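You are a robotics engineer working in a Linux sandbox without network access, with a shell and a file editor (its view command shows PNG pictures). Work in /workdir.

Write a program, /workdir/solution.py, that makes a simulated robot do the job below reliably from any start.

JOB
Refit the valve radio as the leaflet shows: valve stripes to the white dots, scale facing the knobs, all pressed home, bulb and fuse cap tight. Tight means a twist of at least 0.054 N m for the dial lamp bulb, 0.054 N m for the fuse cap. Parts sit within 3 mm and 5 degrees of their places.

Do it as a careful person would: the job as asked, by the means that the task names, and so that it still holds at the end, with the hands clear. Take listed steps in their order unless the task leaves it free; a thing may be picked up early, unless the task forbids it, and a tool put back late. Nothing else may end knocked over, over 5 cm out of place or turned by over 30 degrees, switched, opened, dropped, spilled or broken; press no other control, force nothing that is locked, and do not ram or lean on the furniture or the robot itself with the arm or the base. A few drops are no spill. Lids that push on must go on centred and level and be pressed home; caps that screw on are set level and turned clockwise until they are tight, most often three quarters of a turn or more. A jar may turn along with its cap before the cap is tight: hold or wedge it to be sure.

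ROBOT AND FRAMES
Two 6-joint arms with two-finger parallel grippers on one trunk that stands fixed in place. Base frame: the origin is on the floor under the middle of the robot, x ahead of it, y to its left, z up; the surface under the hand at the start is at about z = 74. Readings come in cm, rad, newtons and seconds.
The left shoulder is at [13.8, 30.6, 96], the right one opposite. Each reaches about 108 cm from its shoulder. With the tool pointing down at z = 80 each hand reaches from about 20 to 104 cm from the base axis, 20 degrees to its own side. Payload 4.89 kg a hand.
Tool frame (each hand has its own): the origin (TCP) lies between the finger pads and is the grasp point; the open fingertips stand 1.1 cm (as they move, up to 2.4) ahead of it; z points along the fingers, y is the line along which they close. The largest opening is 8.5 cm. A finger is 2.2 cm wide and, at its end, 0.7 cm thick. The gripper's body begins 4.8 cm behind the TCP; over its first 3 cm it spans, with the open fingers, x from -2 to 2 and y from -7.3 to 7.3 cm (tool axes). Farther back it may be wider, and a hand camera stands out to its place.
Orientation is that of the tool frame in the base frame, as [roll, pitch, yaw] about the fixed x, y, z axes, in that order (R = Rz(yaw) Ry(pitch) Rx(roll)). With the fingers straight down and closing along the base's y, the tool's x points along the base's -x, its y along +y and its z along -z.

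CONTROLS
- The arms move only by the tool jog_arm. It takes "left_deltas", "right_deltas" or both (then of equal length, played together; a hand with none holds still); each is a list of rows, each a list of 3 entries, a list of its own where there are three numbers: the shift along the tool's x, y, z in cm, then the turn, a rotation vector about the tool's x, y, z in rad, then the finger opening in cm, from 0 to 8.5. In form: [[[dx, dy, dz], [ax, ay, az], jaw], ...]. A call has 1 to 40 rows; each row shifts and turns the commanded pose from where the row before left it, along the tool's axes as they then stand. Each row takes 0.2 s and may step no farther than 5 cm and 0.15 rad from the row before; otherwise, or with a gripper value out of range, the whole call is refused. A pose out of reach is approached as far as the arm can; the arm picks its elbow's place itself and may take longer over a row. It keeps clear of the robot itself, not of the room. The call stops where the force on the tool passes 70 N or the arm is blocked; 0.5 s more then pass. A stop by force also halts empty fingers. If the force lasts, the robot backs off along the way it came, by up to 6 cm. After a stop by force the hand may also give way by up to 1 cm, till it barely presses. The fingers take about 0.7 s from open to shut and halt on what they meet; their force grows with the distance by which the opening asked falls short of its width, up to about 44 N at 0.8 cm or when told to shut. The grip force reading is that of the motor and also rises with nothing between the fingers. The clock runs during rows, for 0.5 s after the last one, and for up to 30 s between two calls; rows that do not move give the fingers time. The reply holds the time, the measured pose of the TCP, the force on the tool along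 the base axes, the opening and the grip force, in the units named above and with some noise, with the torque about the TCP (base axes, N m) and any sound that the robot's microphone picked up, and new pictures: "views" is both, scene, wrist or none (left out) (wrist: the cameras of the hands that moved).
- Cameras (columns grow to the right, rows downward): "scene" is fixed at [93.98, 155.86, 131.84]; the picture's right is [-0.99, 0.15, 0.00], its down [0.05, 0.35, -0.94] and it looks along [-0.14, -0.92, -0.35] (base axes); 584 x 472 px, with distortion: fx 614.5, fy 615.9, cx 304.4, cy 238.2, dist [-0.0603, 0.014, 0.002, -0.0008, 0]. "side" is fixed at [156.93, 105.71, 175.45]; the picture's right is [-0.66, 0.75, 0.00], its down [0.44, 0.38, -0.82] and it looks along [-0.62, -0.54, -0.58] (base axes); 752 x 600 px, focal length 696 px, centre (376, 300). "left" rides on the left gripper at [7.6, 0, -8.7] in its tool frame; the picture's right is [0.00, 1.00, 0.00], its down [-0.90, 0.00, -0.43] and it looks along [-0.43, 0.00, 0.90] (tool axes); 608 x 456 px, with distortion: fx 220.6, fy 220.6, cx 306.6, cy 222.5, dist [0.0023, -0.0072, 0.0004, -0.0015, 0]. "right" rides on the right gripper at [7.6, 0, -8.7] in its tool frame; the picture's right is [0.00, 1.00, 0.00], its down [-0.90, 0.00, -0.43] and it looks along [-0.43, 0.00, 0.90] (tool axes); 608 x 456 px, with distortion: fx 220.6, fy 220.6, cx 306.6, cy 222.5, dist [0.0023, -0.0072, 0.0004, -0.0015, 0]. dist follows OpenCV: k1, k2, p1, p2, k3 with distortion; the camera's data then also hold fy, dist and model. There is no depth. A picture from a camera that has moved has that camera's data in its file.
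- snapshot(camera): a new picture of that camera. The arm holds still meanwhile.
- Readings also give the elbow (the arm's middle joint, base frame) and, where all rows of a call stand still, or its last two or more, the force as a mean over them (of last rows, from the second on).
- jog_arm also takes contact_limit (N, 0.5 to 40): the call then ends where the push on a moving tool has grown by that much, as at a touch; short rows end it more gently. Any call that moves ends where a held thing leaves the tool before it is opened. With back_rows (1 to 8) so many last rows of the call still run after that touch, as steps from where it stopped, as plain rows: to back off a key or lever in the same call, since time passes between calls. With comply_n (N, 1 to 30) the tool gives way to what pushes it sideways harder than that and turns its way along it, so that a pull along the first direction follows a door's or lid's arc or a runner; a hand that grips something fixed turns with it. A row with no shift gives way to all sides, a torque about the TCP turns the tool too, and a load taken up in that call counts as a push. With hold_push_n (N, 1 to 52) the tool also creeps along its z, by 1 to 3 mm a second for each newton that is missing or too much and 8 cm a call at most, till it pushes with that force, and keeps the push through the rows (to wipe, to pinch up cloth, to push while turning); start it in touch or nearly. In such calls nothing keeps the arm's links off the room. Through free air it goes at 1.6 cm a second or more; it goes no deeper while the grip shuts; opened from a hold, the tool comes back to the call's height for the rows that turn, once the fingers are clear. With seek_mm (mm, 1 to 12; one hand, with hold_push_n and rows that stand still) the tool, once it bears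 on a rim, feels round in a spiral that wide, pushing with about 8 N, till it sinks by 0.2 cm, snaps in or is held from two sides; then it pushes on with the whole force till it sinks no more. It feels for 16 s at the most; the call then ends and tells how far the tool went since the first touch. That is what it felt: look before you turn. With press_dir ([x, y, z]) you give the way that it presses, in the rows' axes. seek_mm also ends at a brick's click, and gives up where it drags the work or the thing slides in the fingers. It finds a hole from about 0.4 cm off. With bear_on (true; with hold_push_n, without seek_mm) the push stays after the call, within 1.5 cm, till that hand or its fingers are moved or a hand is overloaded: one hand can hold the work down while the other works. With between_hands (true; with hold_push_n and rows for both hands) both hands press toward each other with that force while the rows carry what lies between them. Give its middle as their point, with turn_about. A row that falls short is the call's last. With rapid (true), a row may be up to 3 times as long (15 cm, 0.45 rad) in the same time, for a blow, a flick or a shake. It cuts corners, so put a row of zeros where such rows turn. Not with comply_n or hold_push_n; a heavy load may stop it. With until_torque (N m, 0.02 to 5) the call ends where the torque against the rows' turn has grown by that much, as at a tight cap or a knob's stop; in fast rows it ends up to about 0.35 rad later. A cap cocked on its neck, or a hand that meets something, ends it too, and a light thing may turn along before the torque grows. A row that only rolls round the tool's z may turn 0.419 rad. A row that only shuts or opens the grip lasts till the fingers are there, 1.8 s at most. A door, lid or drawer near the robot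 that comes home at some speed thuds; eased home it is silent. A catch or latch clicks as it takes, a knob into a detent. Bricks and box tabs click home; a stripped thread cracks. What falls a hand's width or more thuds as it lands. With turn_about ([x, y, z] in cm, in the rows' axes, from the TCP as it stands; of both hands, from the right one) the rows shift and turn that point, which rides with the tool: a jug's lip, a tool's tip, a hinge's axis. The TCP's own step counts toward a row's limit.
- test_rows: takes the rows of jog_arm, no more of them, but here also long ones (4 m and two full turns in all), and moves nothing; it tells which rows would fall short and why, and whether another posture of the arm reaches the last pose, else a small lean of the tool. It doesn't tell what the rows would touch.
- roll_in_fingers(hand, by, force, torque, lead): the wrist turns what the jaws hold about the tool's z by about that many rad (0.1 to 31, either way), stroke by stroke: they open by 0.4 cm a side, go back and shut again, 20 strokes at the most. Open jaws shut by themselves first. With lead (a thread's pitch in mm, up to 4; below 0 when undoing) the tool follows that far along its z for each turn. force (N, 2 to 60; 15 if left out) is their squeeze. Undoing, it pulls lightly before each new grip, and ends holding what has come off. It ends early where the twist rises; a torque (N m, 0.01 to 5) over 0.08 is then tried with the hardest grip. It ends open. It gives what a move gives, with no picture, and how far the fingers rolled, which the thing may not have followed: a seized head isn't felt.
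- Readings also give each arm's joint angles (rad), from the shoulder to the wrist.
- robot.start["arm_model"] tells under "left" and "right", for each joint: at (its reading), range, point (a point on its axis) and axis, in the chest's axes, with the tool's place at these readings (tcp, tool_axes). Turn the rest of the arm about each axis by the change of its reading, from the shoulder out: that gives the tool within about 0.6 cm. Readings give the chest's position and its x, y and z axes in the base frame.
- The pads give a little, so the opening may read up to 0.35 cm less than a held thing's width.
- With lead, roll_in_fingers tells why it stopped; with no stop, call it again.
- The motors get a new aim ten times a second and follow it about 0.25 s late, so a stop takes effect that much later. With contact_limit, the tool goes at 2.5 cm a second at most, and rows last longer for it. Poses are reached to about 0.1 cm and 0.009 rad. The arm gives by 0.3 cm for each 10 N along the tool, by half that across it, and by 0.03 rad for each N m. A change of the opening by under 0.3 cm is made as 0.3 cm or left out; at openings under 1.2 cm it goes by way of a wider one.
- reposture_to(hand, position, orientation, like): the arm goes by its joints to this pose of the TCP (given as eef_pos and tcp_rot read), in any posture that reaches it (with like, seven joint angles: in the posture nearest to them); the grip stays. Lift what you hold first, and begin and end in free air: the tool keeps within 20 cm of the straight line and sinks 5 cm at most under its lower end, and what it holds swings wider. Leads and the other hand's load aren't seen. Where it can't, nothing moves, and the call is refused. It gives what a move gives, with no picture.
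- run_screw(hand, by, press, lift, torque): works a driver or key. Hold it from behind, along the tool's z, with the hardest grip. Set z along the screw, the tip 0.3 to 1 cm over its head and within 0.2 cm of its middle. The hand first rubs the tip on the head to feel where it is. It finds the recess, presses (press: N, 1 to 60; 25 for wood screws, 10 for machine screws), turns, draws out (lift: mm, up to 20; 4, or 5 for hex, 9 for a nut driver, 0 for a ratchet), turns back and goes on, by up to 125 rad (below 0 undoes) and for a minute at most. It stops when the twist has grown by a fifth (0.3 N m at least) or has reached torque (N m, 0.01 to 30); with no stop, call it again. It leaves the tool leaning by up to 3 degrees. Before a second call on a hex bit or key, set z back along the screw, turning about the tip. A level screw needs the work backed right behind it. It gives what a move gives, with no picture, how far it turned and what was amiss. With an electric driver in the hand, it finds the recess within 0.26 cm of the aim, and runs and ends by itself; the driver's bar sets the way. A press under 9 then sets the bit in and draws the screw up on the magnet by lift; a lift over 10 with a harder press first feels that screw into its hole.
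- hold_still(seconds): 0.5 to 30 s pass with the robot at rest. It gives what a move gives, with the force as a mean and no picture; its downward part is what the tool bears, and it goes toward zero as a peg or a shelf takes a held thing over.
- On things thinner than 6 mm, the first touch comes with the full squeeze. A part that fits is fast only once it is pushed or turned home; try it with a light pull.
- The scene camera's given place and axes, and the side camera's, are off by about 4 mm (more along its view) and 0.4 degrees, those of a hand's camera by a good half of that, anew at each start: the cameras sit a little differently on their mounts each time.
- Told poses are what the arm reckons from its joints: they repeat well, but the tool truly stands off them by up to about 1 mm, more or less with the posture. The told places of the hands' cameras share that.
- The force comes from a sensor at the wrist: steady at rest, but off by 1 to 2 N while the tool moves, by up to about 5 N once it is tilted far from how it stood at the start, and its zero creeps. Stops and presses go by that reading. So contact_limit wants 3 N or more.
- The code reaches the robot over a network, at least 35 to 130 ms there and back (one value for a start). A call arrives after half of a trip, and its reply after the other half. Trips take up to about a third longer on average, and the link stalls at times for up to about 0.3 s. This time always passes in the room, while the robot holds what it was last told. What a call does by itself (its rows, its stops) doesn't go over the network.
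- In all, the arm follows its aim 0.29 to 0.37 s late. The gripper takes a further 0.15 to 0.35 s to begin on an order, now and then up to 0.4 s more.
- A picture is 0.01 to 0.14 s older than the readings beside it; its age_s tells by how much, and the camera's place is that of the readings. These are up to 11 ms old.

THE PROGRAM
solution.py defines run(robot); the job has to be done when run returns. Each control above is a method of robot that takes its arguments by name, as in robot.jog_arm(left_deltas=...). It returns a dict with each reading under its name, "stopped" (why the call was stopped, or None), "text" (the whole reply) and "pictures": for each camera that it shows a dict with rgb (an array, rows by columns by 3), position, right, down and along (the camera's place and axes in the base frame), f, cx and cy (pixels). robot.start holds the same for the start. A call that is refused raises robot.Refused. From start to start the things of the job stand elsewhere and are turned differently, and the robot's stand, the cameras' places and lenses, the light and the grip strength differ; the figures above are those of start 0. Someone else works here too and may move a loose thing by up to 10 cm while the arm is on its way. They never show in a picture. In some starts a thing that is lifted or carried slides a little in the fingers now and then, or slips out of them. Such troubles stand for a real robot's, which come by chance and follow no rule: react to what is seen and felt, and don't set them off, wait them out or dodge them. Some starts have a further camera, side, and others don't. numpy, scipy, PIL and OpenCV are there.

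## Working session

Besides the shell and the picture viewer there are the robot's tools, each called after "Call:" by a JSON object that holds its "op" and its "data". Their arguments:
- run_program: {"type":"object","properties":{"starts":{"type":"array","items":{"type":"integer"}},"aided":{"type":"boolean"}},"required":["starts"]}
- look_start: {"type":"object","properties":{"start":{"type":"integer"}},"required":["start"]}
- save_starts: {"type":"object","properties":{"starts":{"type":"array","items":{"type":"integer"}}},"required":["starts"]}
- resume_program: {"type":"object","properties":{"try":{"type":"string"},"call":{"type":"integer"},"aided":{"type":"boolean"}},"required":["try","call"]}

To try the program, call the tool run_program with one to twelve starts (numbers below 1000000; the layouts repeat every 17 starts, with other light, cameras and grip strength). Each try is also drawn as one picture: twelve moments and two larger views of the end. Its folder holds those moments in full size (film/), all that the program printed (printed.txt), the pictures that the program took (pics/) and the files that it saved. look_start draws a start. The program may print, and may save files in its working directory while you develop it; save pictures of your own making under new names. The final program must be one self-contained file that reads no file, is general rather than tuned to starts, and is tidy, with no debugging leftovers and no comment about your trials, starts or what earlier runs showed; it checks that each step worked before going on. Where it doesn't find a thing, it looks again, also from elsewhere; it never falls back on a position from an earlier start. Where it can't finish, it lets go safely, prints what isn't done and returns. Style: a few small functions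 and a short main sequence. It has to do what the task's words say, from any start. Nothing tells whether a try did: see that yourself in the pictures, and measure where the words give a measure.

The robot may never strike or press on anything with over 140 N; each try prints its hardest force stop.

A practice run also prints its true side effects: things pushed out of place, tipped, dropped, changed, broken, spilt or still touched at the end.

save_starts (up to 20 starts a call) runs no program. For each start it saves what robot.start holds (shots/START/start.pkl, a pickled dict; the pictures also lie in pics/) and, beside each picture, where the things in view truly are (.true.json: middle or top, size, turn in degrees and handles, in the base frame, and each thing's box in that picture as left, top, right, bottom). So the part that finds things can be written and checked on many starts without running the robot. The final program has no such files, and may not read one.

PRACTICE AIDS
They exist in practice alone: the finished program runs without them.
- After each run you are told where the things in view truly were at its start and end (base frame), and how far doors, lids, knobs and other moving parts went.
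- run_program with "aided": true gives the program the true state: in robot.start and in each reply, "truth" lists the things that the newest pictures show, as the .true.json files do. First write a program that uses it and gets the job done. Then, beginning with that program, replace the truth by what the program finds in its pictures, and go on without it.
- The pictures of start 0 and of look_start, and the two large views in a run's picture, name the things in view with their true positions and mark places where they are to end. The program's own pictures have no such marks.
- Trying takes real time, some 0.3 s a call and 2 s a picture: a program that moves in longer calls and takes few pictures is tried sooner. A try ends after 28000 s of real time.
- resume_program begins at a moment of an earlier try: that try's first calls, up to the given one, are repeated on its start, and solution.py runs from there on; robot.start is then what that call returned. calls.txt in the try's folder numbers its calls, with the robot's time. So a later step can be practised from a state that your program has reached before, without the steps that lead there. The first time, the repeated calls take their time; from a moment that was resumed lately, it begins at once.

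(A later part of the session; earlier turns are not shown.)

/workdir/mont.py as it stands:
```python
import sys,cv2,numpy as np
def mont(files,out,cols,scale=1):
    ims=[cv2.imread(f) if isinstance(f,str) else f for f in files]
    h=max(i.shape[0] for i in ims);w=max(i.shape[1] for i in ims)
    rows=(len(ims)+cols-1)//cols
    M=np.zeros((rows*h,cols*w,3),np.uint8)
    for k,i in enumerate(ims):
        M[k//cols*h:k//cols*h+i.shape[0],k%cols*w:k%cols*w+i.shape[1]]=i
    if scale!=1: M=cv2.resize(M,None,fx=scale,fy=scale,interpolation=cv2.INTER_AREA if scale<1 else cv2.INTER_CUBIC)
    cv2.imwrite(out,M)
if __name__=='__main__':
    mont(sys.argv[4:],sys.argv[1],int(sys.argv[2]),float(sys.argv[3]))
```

View /workdir/runs/036_start112/film.png

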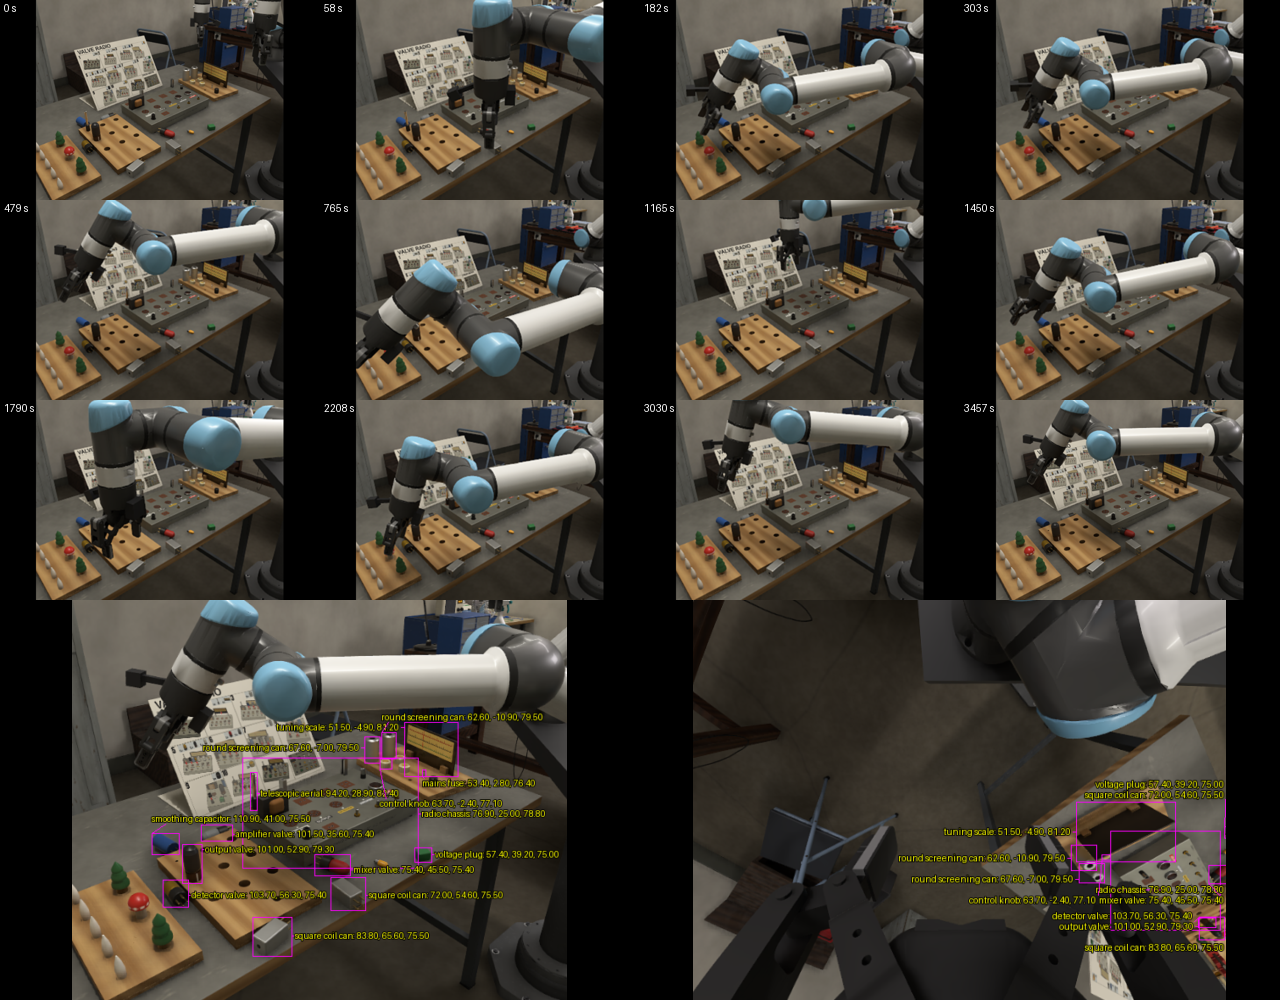

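View /workdir/runs/036_start115/film.png

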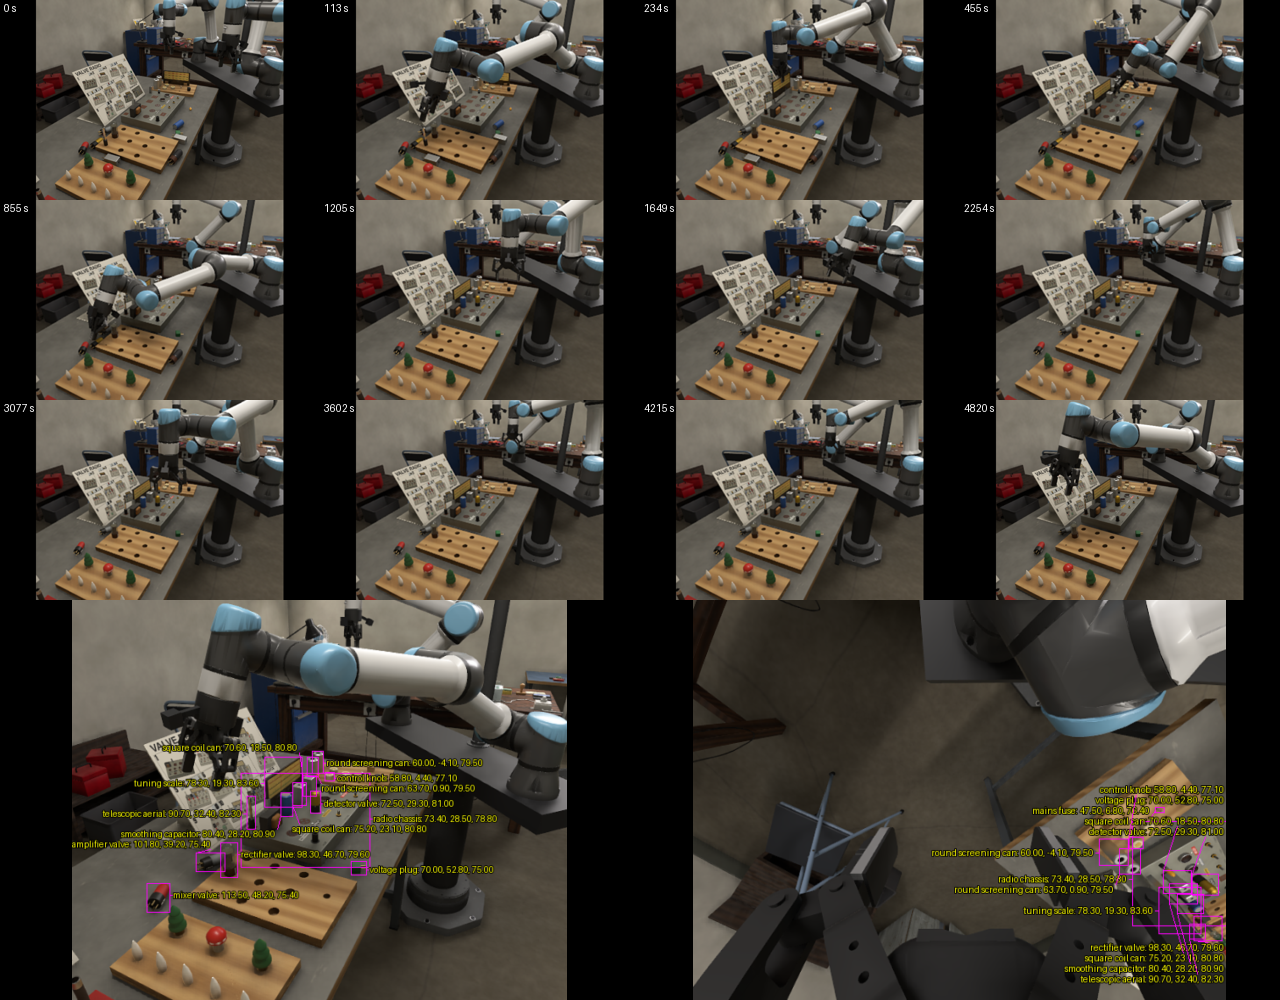

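```bash
cd /workdir; cat src/60_bench.py
```

```text
# ---------------------------------------------------------------- what is known about the bench

def leaflet_parts():
    """The parts in the leaflet's order."""
    plugged = lambda name, place, free=1.65: Part(name, place, -1.25, 1.25, free, 8)
    socket = lambda name: (VALVE_X[name], VALVE_Y)
    return [
        plugged("aerial", (-15.0, 9.5), 5.6), Part("scale", (3.0, 10.0), 0.0, 4.3, 4.8, 2.2),
        plugged("coil can", PLATES[1]), plugged("coil can", PLATES[2]), plugged("capacitor", PLATES[0]),
        Part("bulb", LAMP_HOLDER, 2.0, 0.8, 0.8, 2.5, pressed=False),
        *(plugged(name, socket(name)) for name in ("detector", "output", "rectifier", "mixer", "amplifier")),
        *(Part("screening can", socket(name), 0.05, 1.0, 6.6, 8) for name in ("mixer", "amplifier")),
        Part("fuse", FUSE_HOLDER, 0.2, 1.8, 2.3, 2.5, pressed=False), plugged("plug", (-7.5, -8.0)),
        Part("fuse cap", FUSE_HOLDER, 1.9, 1.5, 2.0, 2.5, pressed=False),
        *(Part("knob", shaft, 0.4, 1.35, 1.7, 10) for shaft in SHAFTS),
    ]


# Look, marks, level, width and depth. The spare tray belongs to another job.
FIXTURES = {
    "deck": (DECK_LOOK, DECK_MARKS, DECK_Z, 35.0, 22.5),
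    "rack": (RACK_LOOK, RACK_MARKS, RACK_Z, 18.0, 30.0),
    "tray": (TRAY_LOOK, TRAY_MARKS, TRAY_Z, 18.0, 30.0),
    "spare": (SPARE_LOOK, SPARE_MARKS, TRAY_Z, 15.0, 28.0),
    "leaflet": (LEAFLET_LOOK, LEAFLET_MARKS, TABLE_Z, 42.0, 0.1),
}


class Bench:
    """The poses of the fixtures, of the parts and of what the hand carries."""

    def __init__(self, hand):
        self.hand, self.parts, self.frames = hand, leaflet_parts(), {}
        self.load, self.grasp = None, None
        self.bystanders = []  # solids for what stands on the spare tray
        self.mirages = []  # (name, pose) of finds that were not borne out
        self.rim = None  # the outline of all that the table was seen to bear
        self.surveys = 0

    def solids(self, *without):
        parts = [part for part in self.parts if part.T is not None and part not in without]
        found = self.bystanders + [body(part.kind, part.T) for part in parts]
        for name, T in self.frames.items():
            if name == "leaflet":
                found.append(block(T @ LEAFLET_SHEET, (-21.5, 21.5), (0, 30.5), (-3, 0.5)))
            else:
                found += deck_solids(T) if name == "deck" else [slab(T, *FIXTURES[name][3:])]
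        return found

    def loose_parts(self, *without):
        return [part for part in self.parts if part.T is not None and not part.fitted and part not in without]

    def is_holding(self):
        if self.load is None or "left the tool" in self.hand.stopped:
            return False
        return self.hand.opening > max(self.grasp.width - 0.35, self.grasp.width / 2)

    def covers(self, name, points, margin=0.0):
        local, (width, depth) = abs(apply(inverse(self.frames[name]), points)), FIXTURES[name][3:]
        return (local[..., 0] < width / 2 + margin) & (local[..., 1] < depth / 2 + margin)

    def floor(self, points):
        """The level on which a part would rest at each point; not a number where none can be."""
        near = np.any([self.covers(name, points, 24) for name in ("deck", "rack", "tray")], 0)
        levels = np.where(near, TABLE_Z, np.nan)
        for name in set(self.frames) - {"leaflet"}:
            levels[self.covers(name, points)] = np.nan if name == "spare" else FIXTURES[name][2]
        if "leaflet" in self.frames:
            local = apply(inverse(self.frames["leaflet"]), points)
            levels[(abs(local[..., 0]) < 21) & (local[..., 1] > 0) & (local[..., 1] < 30)] = np.nan
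        return levels

    def on_table(self, point):
        """Whether the point lies among the things that the table was seen to bear, or just beside a fixture."""
        local = (np.r_[self.rim[:, 0], [point[:2]]] @ self.frames["deck"][:2, :2]).T
        among = all(row[:-1].min() <= row[-1] <= row[:-1].max() for row in local)
        return among or any(self.covers(name, point, 2.5) for name in self.frames)

    def free_spots(self, part):
        """A few points, on the table and on the rack, with room to lay a part down."""
        grid = apply(self.frames["deck"], area(0, 0, 80, 80, 1.5)) * (1, 1, 0) + TABLE_Z * Z
        grid = grid[[cv2.pointPolygonTest(self.rim, tuple(point), True) > 2 for point in grid[:, :2].tolist()]]
        overhead = distances(self.solids(part), grid + 8 * Z, 20).clip(0, 8)
        room = overhead / 4 + distances(self.solids(part), grid + 1.5 * Z, table=False)
        room -= 0.3 * (np.linalg.norm((grid - shoulder(self.hand.side))[:, :2], axis=1) - 80).clip(0)
        chosen = []
        for point in grid[np.argsort(-room)][:np.sum(room > 5)]:
            if len(chosen) < 4 and all(np.linalg.norm(point - other) > 7 for other in chosen):
                chosen.append(point)
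        return chosen + [apply(self.frames["rack"], RACK_FLAT)]

    def stands(self, part):
        """The poses in which the rack or the tray holds such a part."""
        if part.kind.pins:
            holes = {"aerial": [AERIAL_HOLE], "plug": RACK_HOLES + [PLUG_HOLE]}.get(part.name, RACK_HOLES)
            return [self.frames["rack"] @ shift(*hole, -PIN) for hole in holes]
        return [self.frames["tray"] @ T for T in TRAY_STANDS[part.name]]

    def seats(self, part):
        return [self.frames["deck"] @ flat(*part.place, part.home, yaw) for yaw in compass(part.kind.symmetry or 24)]

    def around(self, part, T):
        """The solids other than the part and what it would cover at T."""
        covered = [other for other in self.parts if other.fitted and other.name != part.name and is_upright(T)
                   and np.linalg.norm((other.T - T)[:2, 3]) < 0.8 and other.kind.half[0] < part.kind.half[0] - 0.5]
        return self.solids(part, *covered)

    def has_room(self, part, T, squeeze=0.8):
        """Whether the part could be at T without lying in the other things, its support aside."""
        radius, height = min(part.kind.half), part.kind.height
        axis = apply(T, np.outer(np.linspace(min(PIN + radius, height / 2), height - radius, 5), Z))
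        axis += Z * (1.5 * is_upright(T) + max(0, 0.2 - squeeze))
        return distances(self.around(part, T), axis).min() > radius - squeeze

    def balance(self, views):
        """Takes the white balance from the table round the fixtures, where it is a little shaded."""
        points = np.concatenate([apply(self.frames[name], border(0, 0, *np.add(FIXTURES[name][3:], margin)))
                                 for name in ("deck", "rack", "tray") for margin in (6, 9)])
        points[:, 2] = TABLE_Z
        self.hand.grey = 1.1 * bench_grey(views, points[self.floor(points) == TABLE_Z])

    def find_fixtures(self, chart, names):
        """Tells whether all of them are known afterwards."""
        points = plane_points(np.eye(4), chart.xs, chart.ys)
        for name in names:
            look, marks, z = FIXTURES[name][:3]
            allowed = self.covers("rack", points, 20) if name == "spare" else np.full(points.shape[:2], True)
            for other in set(self.frames) - {name}:
                allowed &= ~self.covers(other, points, 5)
            score, x, y, yaw = chart.match(look, compass(90), allowed=allowed)[0]
            if score > (0.35 if name in ("leaflet", "spare") else 0.55):
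                self.frames[name] = fit_flat(chart.views, marks, flat(x, y, z, yaw))[0]
        return set(names) <= set(self.frames)

    def find_bystanders(self, chart):
        """Whatever stands on the spare tray."""
        points = plane_points(np.eye(4), chart.xs, chart.ys)
        taken = (chart.odds(TRAY_Z + 1, "wood") < 0.4) & self.covers("spare", points, -2.0)
        for contour in cv2.findContours(taken.astype(np.uint8), cv2.RETR_EXTERNAL, cv2.CHAIN_APPROX_NONE)[0]:
            if len(contour) > 8:
                middle, size, angle = cv2.minAreaRect(np.float32(points[contour[:, 0, 1], contour[:, 0, 0], :2]))
                T, (x, y) = flat(*middle, TRAY_Z, np.radians(angle)), np.array(size) / 2 + 0.3
                self.bystanders.append(block(T, (-x, x), (-y, y), (0, 6), 0.7 * min(x, y)))

    def track(self, view):
        """Brings the near fixtures' poses in line with a new picture."""
        solids = self.solids()
        if self.load:
            solids.append(body(self.load.kind, view.tool @ inverse(self.grasp.hold)))
        for name in set(self.frames) - {"leaflet"}:
            if self.covers(name, view.tool[:3, 3], 7):
                marks, before = FIXTURES[name][1], self.frames[name]
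                T, share = fit_flat([view], marks, before, (5, 3, 2, 2), solids, (0.1, 0.1, 0.004))
                if share > 0.5:
                    for part in self.parts:
                        if part.fitted and name == "deck":
                            part.T = T @ inverse(before) @ part.T
                    self.frames[name] = T

    def find_parts(self, parts, chart, least):
        """Looks for the parts where they are expected, and for the rest all over the chart."""
        before = {part: part.T for part in parts}
        for part in parts:
            part.T = None
        for guessing, limit in ((False, 0.45), (True, least)):
            missing = {part.name: part for part in sorted(parts, key=lambda part: part.fallen) if part.T is None}
            found = []
            for name, part in missing.items():
                expected = [(T, twin.rating) for twin, T in before.items() if twin.name == name and chart.holds(T)]
                poses = [T for T in self.stands(part) if chart.holds(T)] + [T for T, _ in expected]
                if guessing:
                    found += self.ratings(part, chart.views, self.more_poses(part, chart, poses), expected)
                elif not part.fallen:
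                    found += self.ratings(part, chart.views, poses, expected)
            self.share_out(parts, [find for find in found if find[0] > limit])
        for part, T in before.items():
            part.roll_known &= T is not None and part.T is not None and is_upright(T) and gap(T, part.T)[0] < 0.5
            if part.roll_known and not part.kind.square:
                part.T = part.T @ turn(Z * yaw_of(inverse(part.T) @ T))

    def share_out(self, parts, found):
        """Gives the finds to the parts that have no pose yet, the surest first."""
        for rating, name, T in sorted(found, key=lambda find: -find[0] * 0.7 ** self.doubts(*find[1:])):
            part = next((part for part in parts if part.name == name and part.T is None), None)
            if part and self.has_room(part, T):
                part.T, part.rating = T, rating

    def more_poses(self, part, chart, poses):
        """The poses, and guesses from the chart. A fallen part may also be upside down, or on a seat."""
        kind, has_room = part.kind, lambda T: self.has_room(part, T, 1.2)
        poses = poses + colour_guesses(chart, kind, self.floor, has_room)
        if part.fallen:
            poses += outline_guesses(chart, kind, self.floor, has_room)
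            poses += [upended(kind, T) for T in poses if kind.foot]
            seats = [self.seats(twin)[0] for twin in self.parts if twin.name == part.name and kind.top]
            poses += [T @ shift(z=z) for T in seats for z in (0, 0.4)]
        return poses

    def ratings(self, part, views, poses, expected):
        """(rating, name, refined pose) for each pose. Unusual poses count less, and expected ones more."""
        found = []
        for T in (T for T in poses if self.has_room(part, T, 1.2)):
            T, rating = best_fit(views, part.kind, T, self.around(part, T))
            if not any(gap(T, stand)[0] < 0.7 for stand in self.stands(part)):
                rating *= 0.95 if not is_upright(T) and self.floor(middle_of(part.kind, T)) == TABLE_Z else 0.8
            trust = max([0.2] + [trust for other, trust in expected
                                 if gap(T, other)[0] < 0.5 and T[:3, 2] @ other[:3, 2] > 0.98])
            found.append((min(1.0, rating * (1 + 0.8 * (trust - 0.2))), part.name, T))
        return found

    def doubts(self, name, T):
        """How often a close look did not bear out such a part there."""
        return sum(name == other and gap(T, place)[0] < 3 for other, place in self.mirages)
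```

```bash
cd /workdir; cat src/65_looking.py src/45_finding.py
```

```text
# ---------------------------------------------------------------- getting about and looking

def swing(side, A, B, step=4.5):
    """Poses from A (left out) to B with all joints turning evenly."""
    start, end = backward(side, np.array([A, B]))[0]
    along = lambda count: list(forward(side, np.linspace(start, end, count + 1))[0])
    rough = along(12)
    distance, angle = np.max([gap(P, Q) for P, Q in zip(rough, rough[1:])], 0)
    return along(int(12.5 * max(distance / step, angle * 32 / step)) + 1)[1:-1] + [B]


def raised(side, T, height):
    """T lifted to at least this height, and drawn toward the shoulder as far as the arm's reach demands."""
    inward = unit((shoulder(side) - T[:3, 3]) * (1, 1, 0))
    rise = max(0, height - T[2, 3])
    poses = np.array([shift(*rise * (Z + slope * inward)) @ T for slope in (0, 0.15, 0.3, 0.5, 0.8, 1.2, 2.0)])
    return poses[backward(side, poses)[1].argmax()]


def travel(bench, goal):
    """Moves the hand to the goal by the lowest way that leaves it and its load some room, or by the roomiest."""
    hand, solids, ways = bench.hand, bench.solids(), []
    balls = gripper_balls(hand.opening if bench.load else hand.jaw)
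    if bench.load:
        balls = np.r_[balls, part_balls(bench.load.kind, inverse(bench.grasp.hold))]
    near = bench.load or gap(hand.tool, goal)[0] < 3
    for height in (0, 86, 90, 94, 98, 103, 110, 118) if near else (TALL + 2, 91, 94, 98, 103, 110, 118):
        A, B = raised(hand.side, hand.tool, height), raised(hand.side, goal, height)
        legs = lambda step: [between(hand.tool, A, step), swing(hand.side, A, B, step), between(B, goal, step)]
        path = np.array([hand.tool] + sum(legs(1.5), []))
        room = np.minimum(clearance(solids, path, balls), arm_clearance(solids, hand.side, path))
        run = 0.2 * np.r_[0, np.cumsum(np.linalg.norm(np.diff(path[:, :2, 3], axis=0), axis=1))]
        lack = (np.minimum(1.2, np.minimum(room[0] + run, room[-1] + run[-1] - run) - 0.15) - room).max()
        if lack <= 0 or room.min() > 0:
            ways.append((lack, [T for leg in legs(4.5) for T in leg + leg[-1:] * (len(leg) > 1)]))
        if lack <= 0:
            break
    if not ways:
        raise OutOfReach("there is no clear way for the arm")
    if not hand.play(min(ways, key=lambda way: way[0])[1]):
        raise Trouble(f"the arm was stopped on its way ({hand.stopped})")


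def look_at(bench, point, offset):
    """Takes a picture of the point from about point + offset."""
    hand, eye = bench.hand, point + offset
    outward = unit((eye - shoulder(hand.side)) * (1, 1, 0))
    choices = list(itertools.product((0, 2, 4, 7, 11, 16, 22), (0, 2, 5, 9), np.radians((0, 20, 35, 50)), compass(12)))
    tools = np.array([shift(*eye - back * outward + up * Z) @ turn(np.cross(outward, Z) * tilt) @ turn(Z * yaw)
                      for back, up, tilt, yaw in choices]) @ turn(X * np.pi) @ shift(*-CAMERA[:3, 3])
    x, y, z = (inverse(tools @ CAMERA) @ np.r_[point, 1])[:, :3].T
    joints = backward(hand.side, np.r_[tools, [hand.tool]])[0]
    costs = (np.array([back + 0.7 * up for back, up, _, _ in choices]) + 5 * np.hypot(x / z, y / z + 0.25)
             + 1.2 * abs(joints[:-1] - joints[-1]).max(1))
    in_picture = (abs(x) < 0.6 * z) & (y > -0.6 * z) & (y < 0.05 * z)
    usable = in_picture & (arm_clearance(bench.solids(), hand.side, tools) > 1.1)
    anything_loose = slab(shift(z=TALL - 1.5), 400, 400)
    usable[usable] = clearance(bench.solids() + [anything_loose], tools[usable], gripper_balls(8.5)) > 1.5
    if not usable.any():
        raise OutOfReach("the camera can't get there")
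    hand.jaw = 8.5
    travel(bench, tools[np.flatnonzero(usable)[costs[usable].argmin()]])
    return hand.look()


def look_down(hand, x, y, facing=X):
    """Takes a picture from so high up that nothing on the bench is in the way."""
    goal = aimed((x, y, 116), -Z, -facing)
    hand.line(shift(z=max(0, 116 - hand.tool[2, 3])) @ hand.tool)
    hand.play(swing(hand.side, hand.tool, goal) + [goal])
    return hand.look()


def find_radio(bench, hands):
    """Looks down with both hands till the deck, the rack and the tray are found; gives the pictures."""
    views = []
    for places in (((48, 32), (78, 36)), ((60, 60), (70, 15))):
        for hand in sorted(hands, key=lambda hand: abs(hand.tool[1, 3])):
            views += [look_down(hand, x, y * hand.side) for x, y in places]
            table = area(70, 30 * hand.side, 50, 60, 1.0) + TABLE_Z * Z
            hand.grey = 0.93 * bench_grey([view for view in views if view.hand is hand], table)
        if bench.find_fixtures(Chart(views, (70, 0), 85, 0.5), ("deck", "rack", "tray")):
            return views
    raise Trouble("the radio and its trays are not all in sight")


def overview(hands):
    """Finds the fixtures, and gives the bench with the arm that is nearer to the rack. The other arm is put aside."""
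    bench = Bench(hands[0])
    views = find_radio(bench, hands)
    rack, middle = bench.frames["rack"][:3, 3], bench.frames["deck"][:3, 3]
    bench.hand, idle = sorted(hands, key=lambda hand: np.linalg.norm(rack - shoulder(hand.side)))
    idle.play(swing(idle.side, idle.tool, aimed((28, 48 * idle.side, 115), -Z, -X)))
    views = [view for view in views if view.hand is bench.hand]
    for angles in ((0.9, -0.9), (1.8, -1.8)):
        views += [look_down(bench.hand, *middle[:2], heading(angle)) for angle in angles]
        bench.balance(views)
        if bench.find_fixtures(Chart(views, middle, 60, 0.5), ("leaflet",)):
            return bench
    raise Trouble("the leaflet is not in sight")


def calibrate(bench):
    """Finds how the camera sits on the hand, from three differently turned looks at the deck."""
    hand, deck, solids, views = bench.hand, bench.frames["deck"], bench.solids(), []
    inward = unit((shoulder(hand.side) - deck[:3, 3]) * (1, 1, 0))
    for yaw in (-1.7, 0, 1.7):
        tools = np.array([aimed(deck[:3, 3] + inward * back + Z * (13 + back), -Z, apply(turn(Z * yaw), inward))
                          for back in range(0, 20, 2)])
        room = np.minimum(clearance(solids, tools, gripper_balls(8.5)) - 1.2, arm_clearance(solids, hand.side, tools))
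        travel(bench, tools[np.argmax(room > 1.2)])
        views.append(hand.look())
    mount = lambda n: shift(*n[3:6]) @ turn(n[6:9])
    place = lambda n, view: view.told @ inverse(mount(n)) @ inverse(view.told) @ nudged(deck, n)
    slack = (1, 1, 0.3) + (0.3,) * 3 + (0.005,) * 3
    n, share = fit_edges(views, DECK_MARKS, place, slack, (14, 10, 7, 4, 2.5, 2, 2))
    if share < 0.7:
        raise Trouble("the deck does not show clearly enough to measure the camera by it")
    hand.mount, bench.frames["deck"] = mount(n), nudged(deck, n)


def survey(bench):
    """Looks all round the fixtures, each time from other places, and finds the loose parts."""
    aims = ([("tray", x, y) for x, y in ((13, -8), (13, 14), (-12, 18), (-4, -4), (-22, -16))]
            + [("rack", x, y * way) for x, way in ((26, 1), (9, -1), (-9, 1)) for y in (-15, 0, 15)])
    offset = (30, 24, 35)[bench.surveys % 3] * Z + min(bench.surveys, 1) * 5 * heading(2.4 * bench.surveys)
    views = []
    for name, x, y in aims:
        with contextlib.suppress(OutOfReach):
            views.append(look_at(bench, apply(bench.frames[name], (x, y + 2, 0)), offset))
    bench.balance(views)
    chart = Chart(views, bench.frames["deck"][:3, 3], 60, 1 / 3)
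    if not bench.surveys and bench.find_fixtures(chart, ("rack", "tray", "spare")):
        bench.find_bystanders(chart)
    bench.surveys += 1
    loose = {part: part.T for part in bench.parts if not part.fitted and part is not bench.load}
    bench.find_parts(list(loose), chart, 0.25)
    for part, T in loose.items():
        if part.T is None and T is not None and bench.has_room(part, T):
            part.T = T
    feet = [apply(T, patch(0, 0, *FIXTURES[name][3:])) for name, T in bench.frames.items()]
    feet += [part.middle for part in bench.parts if part.T is not None]
    bench.rim = cv2.convexHull(np.float32(np.vstack(feet)[:, :2]))


def find_stripe(bench, part, views):
    """Looks at a standing valve from the sides till its stripe shows."""
    side = -part.T[:3, 1] if part.roll_known else unit((shoulder(bench.hand.side) - part.middle) * (1, 1, 0))
    for angle in (0, 1.9, -1.9, np.pi):
        views.append(look_at(bench, part.middle, Z * 15 + 12 * apply(turn(Z * angle), side)))
        part.T = refit(views, part.kind, part.T, bench.solids(part))[0]
        roll = stripe_roll(views[2:], part.T, bench.solids(part))
        part.T, part.roll_known = part.T @ turn(Z * (roll or 0)), roll is not None
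        if part.roll_known:
            return


def locate(bench, part):
    """Looks at the part from close by, and all round for it if it isn't there; gives the close pictures."""
    for _ in range(4):
        if part.T is None:
            survey(bench)
            continue
        expected, middle = part.T, part.middle
        across = np.cross(Z, unit((middle - shoulder(bench.hand.side)) * (1, 1, 0)))
        views = [look_at(bench, middle, 20 * Z + side * across) for side in (-5.5, 5.5)]
        bench.track(views[1])
        least = max(0.3, 0.42 - 0.04 * bench.doubts(part.name, expected))
        bench.find_parts([part], Chart(views, middle, 16, 0.25), least)
        if part.T is not None and np.linalg.norm(part.middle - middle) < 2.5:
            return views
        bench.mirages.append((part.name, expected))
    raise Trouble("it does not show clearly")


def inspect(bench, part):
    """Finds the part's pose with its roll, and the poses of its neighbours; gives the pictures."""
    views = locate(bench, part)
    for other in bench.loose_parts(part):
        if np.linalg.norm(other.middle - part.middle) < 11:
            T, rating = best_fit(views, other.kind, other.T, bench.solids(other))
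            other.T = T if rating > 0.45 and not is_upright(T) else other.T
    if part.kind.square or not part.kind.symmetry:
        part.roll_known = True
    elif is_upright(part.T) and part.kind.symmetry == 1:
        find_stripe(bench, part, views)
    elif not is_upright(part.T):
        roll = pin_roll(views, part.kind, part.T) if part.kind.symmetry == 2 else None
        part.T, part.roll_known = part.T @ turn(Z * (roll or 0)), roll is not None
    return views


# ---------------------------------------------------------------- finding parts

def set_down(kind, T, level):
    """T moved up or down till the part touches the level."""
    return shift(z=level - min(apply(T, piece)[:, 2].min() for piece in kind.pieces)) @ T


def lying(kind, x, y, level, yaw, roll=0.0):
    """The pose of a part that lies with its middle over (x, y) and its top toward yaw; roll 0 has its -y side down."""
    dip = 0.03 if kind.pins and not kind.square and kind.half[0] < 1.42 else 0.0
    T = flat(x, y, 0, yaw) @ turn(Y * (np.pi / 2 + dip)) @ turn(Z * (np.pi / 2 + roll)) @ shift(z=-kind.height / 2)
    return set_down(kind, T, level)


def middle_of(kind, T):
    return apply(T, Z * kind.height / 2)


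def is_upright(T):
    return bool(T[2, 2] > 0.9)


def is_on_end(T):
    return bool(abs(T[2, 2]) > 0.9)


def upended(kind, T):
    """The pose with the part's ends swapped."""
    return T @ shift(z=kind.height) @ turn(X * np.pi)


def lying_look(kind, z):
    """Bare metal is much like the table and counts little."""
    width, length, look = 2 * min(kind.half), kind.height, []
    coloured = [band for band in kind.bands if band[0] != METAL]
    for materials, low, high in kind.bands:
        inside = area((low + high - length) / 2, 0, max(high - low - 0.7, 0.4), max(width - 0.9, 0.4))
        look.append((materials, z, inside, 0.2 if materials == METAL else 1 / len(coloured)))
    for materials, low, high in coloured:
        outside = border((low + high - length) / 2, 0, high - low + 1.6, 2 * max(kind.half) + 1.4)
        look.append((materials, z, outside, -1 / len(coloured)))
    return look + [("brass ochre wood", z, area(0.6 - length / 2, 0, 0.6, 1.4), 0.15 * bool(kind.pins))]


def standing_look(kind, foot):
    rounds = [(materials, round(foot + kind.height - 0.4), radius) for materials, radius in kind.top]
    for materials, low, high in kind.bands[:1]:
        rounds.append((materials, round(foot + (low + high) / 2), min(kind.half) / 2))
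    return ([(materials, z, disc(0, 0, radius), 1 / len(rounds)) for materials, z, radius in rounds]
            + [(materials, z, disc(0, 0, max(kind.half) + 1), -1 / len(rounds)) for materials, z, _ in rounds])


def skins(kind, T):
    """(materials, points, normals) for the faces by which the part is known in this pose."""
    found = []
    if is_upright(T):
        found += [(materials, disc(0, 0, radius) + Z * (kind.height - 0.1), Z) for materials, radius in kind.top]
    elif is_on_end(T):
        found += [(materials, disc(0, 0, radius) + Z * PIN * bool(kind.pins), -Z) for materials, radius in kind.foot]
    bands = [(kind.skin, 0.2, kind.height - 0.2)] if kind.skin and not is_on_end(T) else kind.bands
    normals = lathe([(0, 1)] * 4)
    for materials, low, high in bands:
        heights = np.repeat(np.linspace(low + 0.4, high - 0.4, 4), 32)[:, None]
        found.append((materials, normals * (*kind.half, 0) + Z * heights, normals))
    return found


def likeness(views, kind, T, solids=()):
    """How much the pictures show the part's materials where it would be. A side that hardly shows counts little."""
    sides = skins(kind, T)
    sums = np.full((len(sides), 2), 1e-6)
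    for view in views:
        eye = apply(inverse(T), view.camera[:3, 3])
        for row, (materials, points, normals) in zip(sums, sides):
            pixels = view.project(apply(T, points))
            weights = (dot(unit(eye - points), normals) - 0.4).clip(0) * view.shows(pixels) / len(points)
            weights *= in_sight(view, apply(T, points) + 0.2 * Z, solids)
            row += weights @ odds_of(colour_odds(view.tones(pixels)), materials), weights.sum()
    trust = (sums[:, 1] / max(len(views), 1) / 0.05).clip(0, 1)
    return float(np.prod((0.03 + 0.96 * sums[:, 0] / sums[:, 1]) ** (trust / max(trust.sum(), 1))))


def best_views(views, point, count, solids=()):
    """The views that show the point nearest and most from above."""
    cube = point + 2 * corners(*[(-1, 1)] * 3)
    near = sorted(views, key=lambda view: np.linalg.norm((view.camera[:3, 3] - point) * [1.4, 1.4, 1]))
    shows = lambda view: view.shows(view.project(cube)).mean() > 0.6 and in_sight(view, point[None] + 0.7 * Z, solids)
    return list(itertools.islice(filter(shows, near), count))


def refit(views, kind, T, solids=(), rolling=True):
    """Refines the pose of a resting part, and rates it from 0 to 1."""
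    middle = middle_of(kind, T)
    views = best_views(views, middle, 3, solids)
    if not views:
        return T, 0.0
    centre, spins = shift(*middle), rolling and len(kind.pins) > 1 and not kind.square and not is_on_end(T)
    place = lambda n, view=None: nudged(centre, n) @ inverse(centre) @ T @ turn(Z * n[3] * spins)
    turns = kind.square or not is_on_end(T)
    n, share = fit_edges(views, kind.pieces, place, (1.0, 1.0, 0.3 if turns else 1e-4, 0.5), (6, 3.5, 2, 2), solids)
    return place(n), share * likeness(views, kind, place(n), solids)


def is_missing(view, kind, T, solids=()):
    """Whether the picture shows neither the part's colours nor its edges at T, though it should."""
    if not best_views([view], middle_of(kind, T), 1, solids) or 0.3 < likeness([view], kind, T, solids) < 1:
        return False
    return fit_flat([view], kind.pieces, T, (3, 2), solids, (0.05, 0.05, 0.01))[1] < 0.4


def colour_guesses(chart, kind, floor, has_room):
    """Rough poses of the part wherever the chart looks like it. floor(points) gives the level it rests on there."""
    levels = floor(plane_points(np.eye(4), chart.xs, chart.ys))
    flat_ones, upright_ones = [], []
    for level in np.unique(levels[np.isfinite(levels)]):
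        allowed, weight = levels == level, 1.0 if level == TABLE_Z else 0.75
        for half, roll in {kind.half[0]: np.pi / 2, kind.half[1]: 0.0}.items() if kind.bands else ():
            look = lying_look(kind, round(2 * (level + (1.4 if kind.square else 1) * half)) / 2)
            flat_ones += [(weight * score, lying(kind, x, y, level, yaw, roll if kind.square else 0.6))
                          for score, x, y, yaw in chart.match(look, compass(24), 10, 2.5, allowed)]
        if min(kind.half) > 0.9:
            upright_ones += [(score, shift(x, y, level))
                             for score, x, y, _ in chart.match(standing_look(kind, level), [0], 4, 2.5, allowed)]
    best = lambda found: [T for score, T in sorted(found, key=lambda item: -item[0]) if score > 0.15 and has_room(T)]
    return best(flat_ones)[:6] + best(upright_ones)[:2 if kind.bands else 4]


def resting(kind, yaws):
    """The poses in which the part may come to rest on the level z = 0, with its middle over the origin."""
    sides = {kind.half[0]: np.pi / 2, kind.half[1]: 0.0}.values()
    ends = [turn(Z * yaw) for yaw in (yaws[:len(yaws) // 2] if kind.square else [0]) if kind.foot]
    ends += [upended(kind, T) for T in ends]
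    return [lying(kind, 0, 0, 0, yaw, roll) for roll in sides for yaw in yaws], ends


def edge_field(view):
    """The picture's edges as vectors of twice their normal's angle, at most of length one."""
    smooth = cv2.GaussianBlur(np.sqrt(view.rgb / view.hand.grey + 0.05).astype(np.float32), (0, 0), 0.8)
    x, y = (cv2.Sobel(smooth, -1, *order) / 8 for order in ((1, 0), (0, 1)))
    field = np.dstack([dot(x, x) - dot(y, y), 2 * dot(x, y)]) / (dot(x, x) + dot(y, y) + 0.02 ** 2)[..., None]
    return cv2.GaussianBlur(field * (view.hidden == 0)[..., None], (0, 0), 0.8)


def outline_guesses(chart, kind, floor, has_room):
    """Rough poses of a fallen part wherever its outline lies on the pictures' edges."""
    grid = plane_points(np.eye(4), chart.xs, chart.ys).reshape(-1, 3)
    grid[:, 2] = floor(grid)
    grid, found = grid[np.isfinite(grid[:, 2])], []
    fields = [edge_field(view) for view in chart.views]
    for poses in resting(kind, compass(36)):
        scores, weights = np.zeros((len(poses), len(grid))), np.full(len(grid), 1.0)
        for view, field in zip(chart.views, fields):
            middle = view.on_level([view.centre * (1, 0.7)], TRAY_Z)[0]
            near = (np.linalg.norm(grid - middle, axis=1) < 20) & view.shows(view.project(grid))
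            weights += near
            for score, T in zip(scores, poses):
                points, normals = outline(view, kind.pieces, shift(*middle) @ T, 2 * np.sqrt(kind.height))
                pixels = view.project((grid[near, None] + apply(T, points)).astype(np.float32))
                doubled = np.c_[normals[:, 0] ** 2 - normals[:, 1] ** 2, 2 * normals.prod(1)]
                quarters = np.array_split(dot(sample(field, pixels), doubled), 4, axis=1)
                score[near] += sum(np.sqrt(quarter.sum(1).clip(0) / max(len(points), 8)) for quarter in quarters)
        if poses:
            found += itertools.islice(filter(has_room, peaks(grid, scores / weights, poses)), 12)
    return found


def peaks(grid, scores, poses):
    """The best of the poses at the best points of the grid, which lie well apart."""
    best = scores.max(0)
    for _ in range(60):
        k = best.argmax()
        yield shift(*grid[k]) @ poses[scores[:, k].argmax()]
        best[np.linalg.norm(grid - grid[k], axis=1) < 1.2] = -1


def swung(kind, T, angle):
    """The pose turned about the upright through the middle of the part's first band."""
    centre = shift(*apply(T, Z * sum(kind.bands[0][1:]) / 2))
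    return centre @ turn(Z * angle) @ inverse(centre) @ T


def turned_round(kind, T):
    """The other poses that have nearly the same coloured body."""
    if is_on_end(T):
        count = 0 if not (kind.square and kind.pins) else 7 if kind.symmetry == 2 else 3
        return [T @ turn(Z * 0.4 * (k + 1)) for k in range(count)]
    if not kind.bands or len(kind.bands) > 1 and kind.bands[1][0] != METAL:
        return []
    return [swung(kind, T, a) for a in compass(2 if kind.bands[0][2] > 5 else 16 if kind.height > 5 else 8)[1:]]


def taper(views, T):
    """Above zero if the lying bulb's glass looks narrower toward its top than toward its base."""
    points = plane_points(aimed(apply(T, 1.9 * Z), Z, T[:3, 2]), np.linspace(-1.5, 1.5, 61), np.linspace(-1, 1, 41))
    amber = [odds_of(colour_odds(view.tones(view.project(points))), "amber gold ochre") for view in views]
    return -sum(cv2.moments(odds)["nu12"] for odds in amber)


def best_fit(views, kind, T, solids=()):
    """The best refined (pose, rating) among T and its turned forms. Pins or taper decide between like ends."""
    views = best_views(views, middle_of(kind, T), 3, solids)
    if likeness(views, kind, T, solids) < 0.2:
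        return T, 0.0
    best = max((refit(views, kind, other, solids) for other in [T] + turned_round(kind, T)), key=lambda fit: fit[1])
    T, rating = max(best, refit(views, kind, best[0], solids), key=lambda fit: fit[1])
    if kind.symmetry > 1 and not is_on_end(T):
        angles = (0,) if kind.square else compass(12)[:6]
        pins = lambda T: max(pin_edges(views, kind, T @ turn(Z * angle)) for angle in angles)
        T = max(T, refit(views, kind, swung(kind, T, np.pi), solids)[0], key=pins)
    if kind is KINDS["bulb"] and not is_upright(T) and taper(views, T) < 0:
        T = swung(kind, T, np.pi)
    return T, rating


def stripe_roll(views, T, solids=()):
    """The turn about a valve's axis that brings its -y side to the white stripe, or None if that doesn't show."""
    angles = compass(180)
    normals = np.stack([np.sin(angles), -np.cos(angles), 0 * angles], -1)
    points = 1.43 * normals + np.array([1.7, 2.0, 2.3, 2.6])[:, None, None] * Z
    best = (0.25, None)
    for view in views:
        pixels, rays = view.project(apply(T, points)), unit(apply(inverse(T), view.camera[:3, 3]) - points)
        facing = dot(rays, normals)
        seen = (facing > 0.2) & (facing < 0.93) & view.shows(pixels)
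        seen &= in_sight(view, apply(T, points).reshape(-1, 3), solids).reshape(facing.shape)
        tones = view.tones(pixels)
        light = cv2.blur(tones[..., 0] - abs(tones[..., 1:]).sum(-1) / 2, (3, 1))
        ridge = (light - np.maximum(np.roll(light, 6, 1), np.roll(light, -6, 1))) * seen
        ridge = np.sort(ridge, 0)[:3].mean(0)
        best = max(best, (ridge.max(), angles[ridge.argmax()]), key=lambda item: item[0])
    return best[1]


def pin_edges(views, kind, T):
    """How much more of the pins' outline lies on edges than chance would have it."""
    score = 0.0
    for view in views:
        points, normals = outline(view, kind.pieces, T, 1.5)
        on_pins = (points[:, 2] < PIN - 0.1) & (np.hypot(*points[:, :2].T) < 1.1)
        pixels = view.project(apply(T, points[on_pins]))
        edges, weights = nearest_edges(view, pixels, normals[on_pins], 2)
        score += (weights * np.exp(-dot(edges - pixels, normals[on_pins]) ** 2) - 0.35).sum()
    return score


def pin_roll(views, kind, T):
    """The turn about a round part's axis at which its pins meet the most edges, or None if they hardly show."""
    found = []
    for roll in compass(24)[:24 // kind.symmetry]:
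        place = lambda n, view=None: T @ flat(n[0], n[1], 0, roll + n[2])
        n = fit_edges(views, kind.pieces[:1] + kind.pieces[-len(kind.pins):], place, (0.05, 0.05, 0.2), (3, 2))[0]
        found.append((pin_edges(views, kind, place(n)), roll + n[2]))
    score, roll = max(found)
    return roll if score > 2 else None
```

```bash
cd /workdir; ls runs/036_start112/pics | head -30; head -30 runs/036_start112/calls.txt | cut -c1-200; cat runs/036_start112/pics/$(ls runs/036_start112/pics | grep json | sed -n 6p) | head -40; cat rp.py; cat replay.py | head -80
```

```text
000_left.json
000_left.png
000_right.json
000_right.png
000_scene.json
000_scene.png
000_side.json
000_side.png
003_right.json
003_right.png
007_right.json
007_right.png
011_left.json
011_left.png
014_left.json
014_left.png
019_left.json
019_left.png
023_left.json
023_left.png
025_left.json
025_left.png
028_left.json
028_left.png
030_left.json
030_left.png
033_left.json
033_left.png
035_left.json
035_left.png
1 1.5 s jog_arm
2 4.4 s jog_arm
3 4.5 s snapshot
4 5.4 s jog_arm
5 7.9 s jog_arm
6 8.0 s snapshot
7 9.3 s jog_arm
8 10.8 s jog_arm
9 10.8 s snapshot
10 11.8 s jog_arm
11 14.3 s jog_arm
12 14.3 s snapshot
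13 23.4 s jog_arm
14 24.4 s jog_arm
15 26.6 s jog_arm
16 26.7 s snapshot
17 27.6 s jog_arm
18 31.3 s jog_arm
19 31.4 s snapshot
20 35.5 s jog_arm
21 35.6 s snapshot
22 39.5 s jog_arm
23 39.5 s snapshot
24 43.5 s jog_arm
25 43.5 s snapshot
26 47.7 s jog_arm
27 47.8 s snapshot
28 50.2 s jog_arm
29 50.2 s snapshot
30 52.8 s jog_arm
{"position": [70.41, -36.14, 124.7], "right": [0.0022, 1.0, -0.0021], "down": [0.9018, -0.001, 0.4323], "along": [0.4323, -0.0029, -0.9017], "f": 220.6, "cx": 306.6, "cy": 222.5, "fy": 220.6, "dist": [0.0023, -0.0072, 0.0004, -0.0015, 0], "model": "radial", "age_s": 0.102}import replay,numpy as np,cv2,sys,pickle,glob,time
sys.tracebacklimit=-0 or 6
from mont import mont
G=replay.env();globals().update({k:v for k,v in G.items() if k[:2]!='__'});P=G['_p']
def label(im,t): im=im.copy();cv2.putText(im,str(t),(3,13),0,.42,(0,0,0),3);cv2.putText(im,str(t),(3,13),0,.42,(0,255,255),1);return im
def draw(view,items=(),zoom=3,half=None,centre=None,gamma=.7):
    im=(255*(view.rgb/255)**gamma).astype('u1')[:,:,::-1]
    if half:
        c=np.round(view.project(np.array(centre,float))).astype(int);o=c-half
        im=cv2.warpAffine(im,np.array([[1.,0,-o[0]],[0,1,-o[1]]]),(2*half,2*half))
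    else:o=np.zeros(2)
    im=cv2.resize(im,None,fx=zoom,fy=zoom,interpolation=cv2.INTER_CUBIC)
    for pieces,T in items:
        pts,n=outline(view,pieces,T)
        for u in (view.project(apply(T,pts))-o+.5)*zoom-.5:
            if 0<=u[0]<im.shape[1]-1 and 0<=u[1]<im.shape[0]-1: im[int(u[1]+.5),int(u[0]+.5)]=(0,255,0)
    return im
def pk(f): return pickle.load(open(f,'rb'))
def RUN(n,s=''): return glob.glob(f'runs/{n:03d}_start{s}'+('*' if s=='' else ''))[0]
def dr(view,items=(),zoom=4,half=50,centre=None,gamma=.7):
    im=draw(view,items,zoom,half,centre,gamma);m=(im==(0,255,0)).all(-1);im[cv2.dilate(m.astype('u1'),np.ones((2,2)))>0]=(0,255,0);return im
def ST(n,s,tag):
    run=RUN(n,s);return run,replay.state(G,run,tag)
"""python replay.py runs/NNN_startS [state tag] : replays recorded replies through the current code"""
import os,sys,pickle,glob,numpy as np,cv2
def load(run):
    out=[];f=open(run+'/log.pkl','rb')
    while 1:
        try: out.append(pickle.load(f))
        except Exception: return out
def full(d): return dict(d,pictures={k:dict(p,rgb=cv2.imdecode(np.frombuffer(p['rgb'],'u1'),1)) for k,p in d['pictures'].items()})
class Diverged(Exception): pass
class Replay:
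    offline=1
    class Refused(Exception): pass
    def __init__(s,run,n=0):
        s.L=load(run);s.start=full(s.L[0][3]);s.i=1
        if n: s.i=[i for i,e in enumerate(s.L) if e[0]>n][0]
    def __getattr__(s,name):
        def call(**kw):
            if s.i>=len(s.L) or s.L[s.i][1]!=name: raise Diverged(f'{s.i} wanted {name}')
            s.i+=1;return full(s.L[s.i-1][3])
        return call
def env(opt={}):
    G={'OPT':opt,'__name__':'sol'}
    for f in sorted(glob.glob(os.environ.get('SRC','/workdir/src')+'/[0-8]*.py'))+['/workdir/dbg.py']: exec(compile(open(f).read(),f,'exec'),G)
    return G
def views(G,run,a=0,b=10**9,hand=None):
    "{call: View} for the snapshots of a run"
    out={};last={}
    class H: mount=np.eye(4);grey=np.float32([106,101,91])
    for n,name,kw,d in load(run):
        if 'left_eef_pos' in d: last=d
        if a<=n<=b and name=='snapshot':
            for k,p in full(d)['pictures'].items():
                out[n]=G['View'](p,hand or H,G['pose'](last[k+'_eef_pos'],G['Rotation'].from_euler('xyz',last[k+'_tcp_rot']).as_matrix()),last[k+'_opening'])
    return out
def state(G,run,tag):
    R=G['_Rec'](Replay(run));G['_R']=R;return G['_restore'](R,f'{run}/state_{tag}.pkl')
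if __name__=='__main__':
    run=sys.argv[1];opt=eval(open(run+'/opt.txt').read());opt['dir']=run;n=0
    if len(sys.argv)>2: opt['state']=f'{run}/state_{sys.argv[2]}.pkl';n=pickle.load(open(opt['state'],'rb'))['n']
    env(opt)['run'](Replay(run,n))
```

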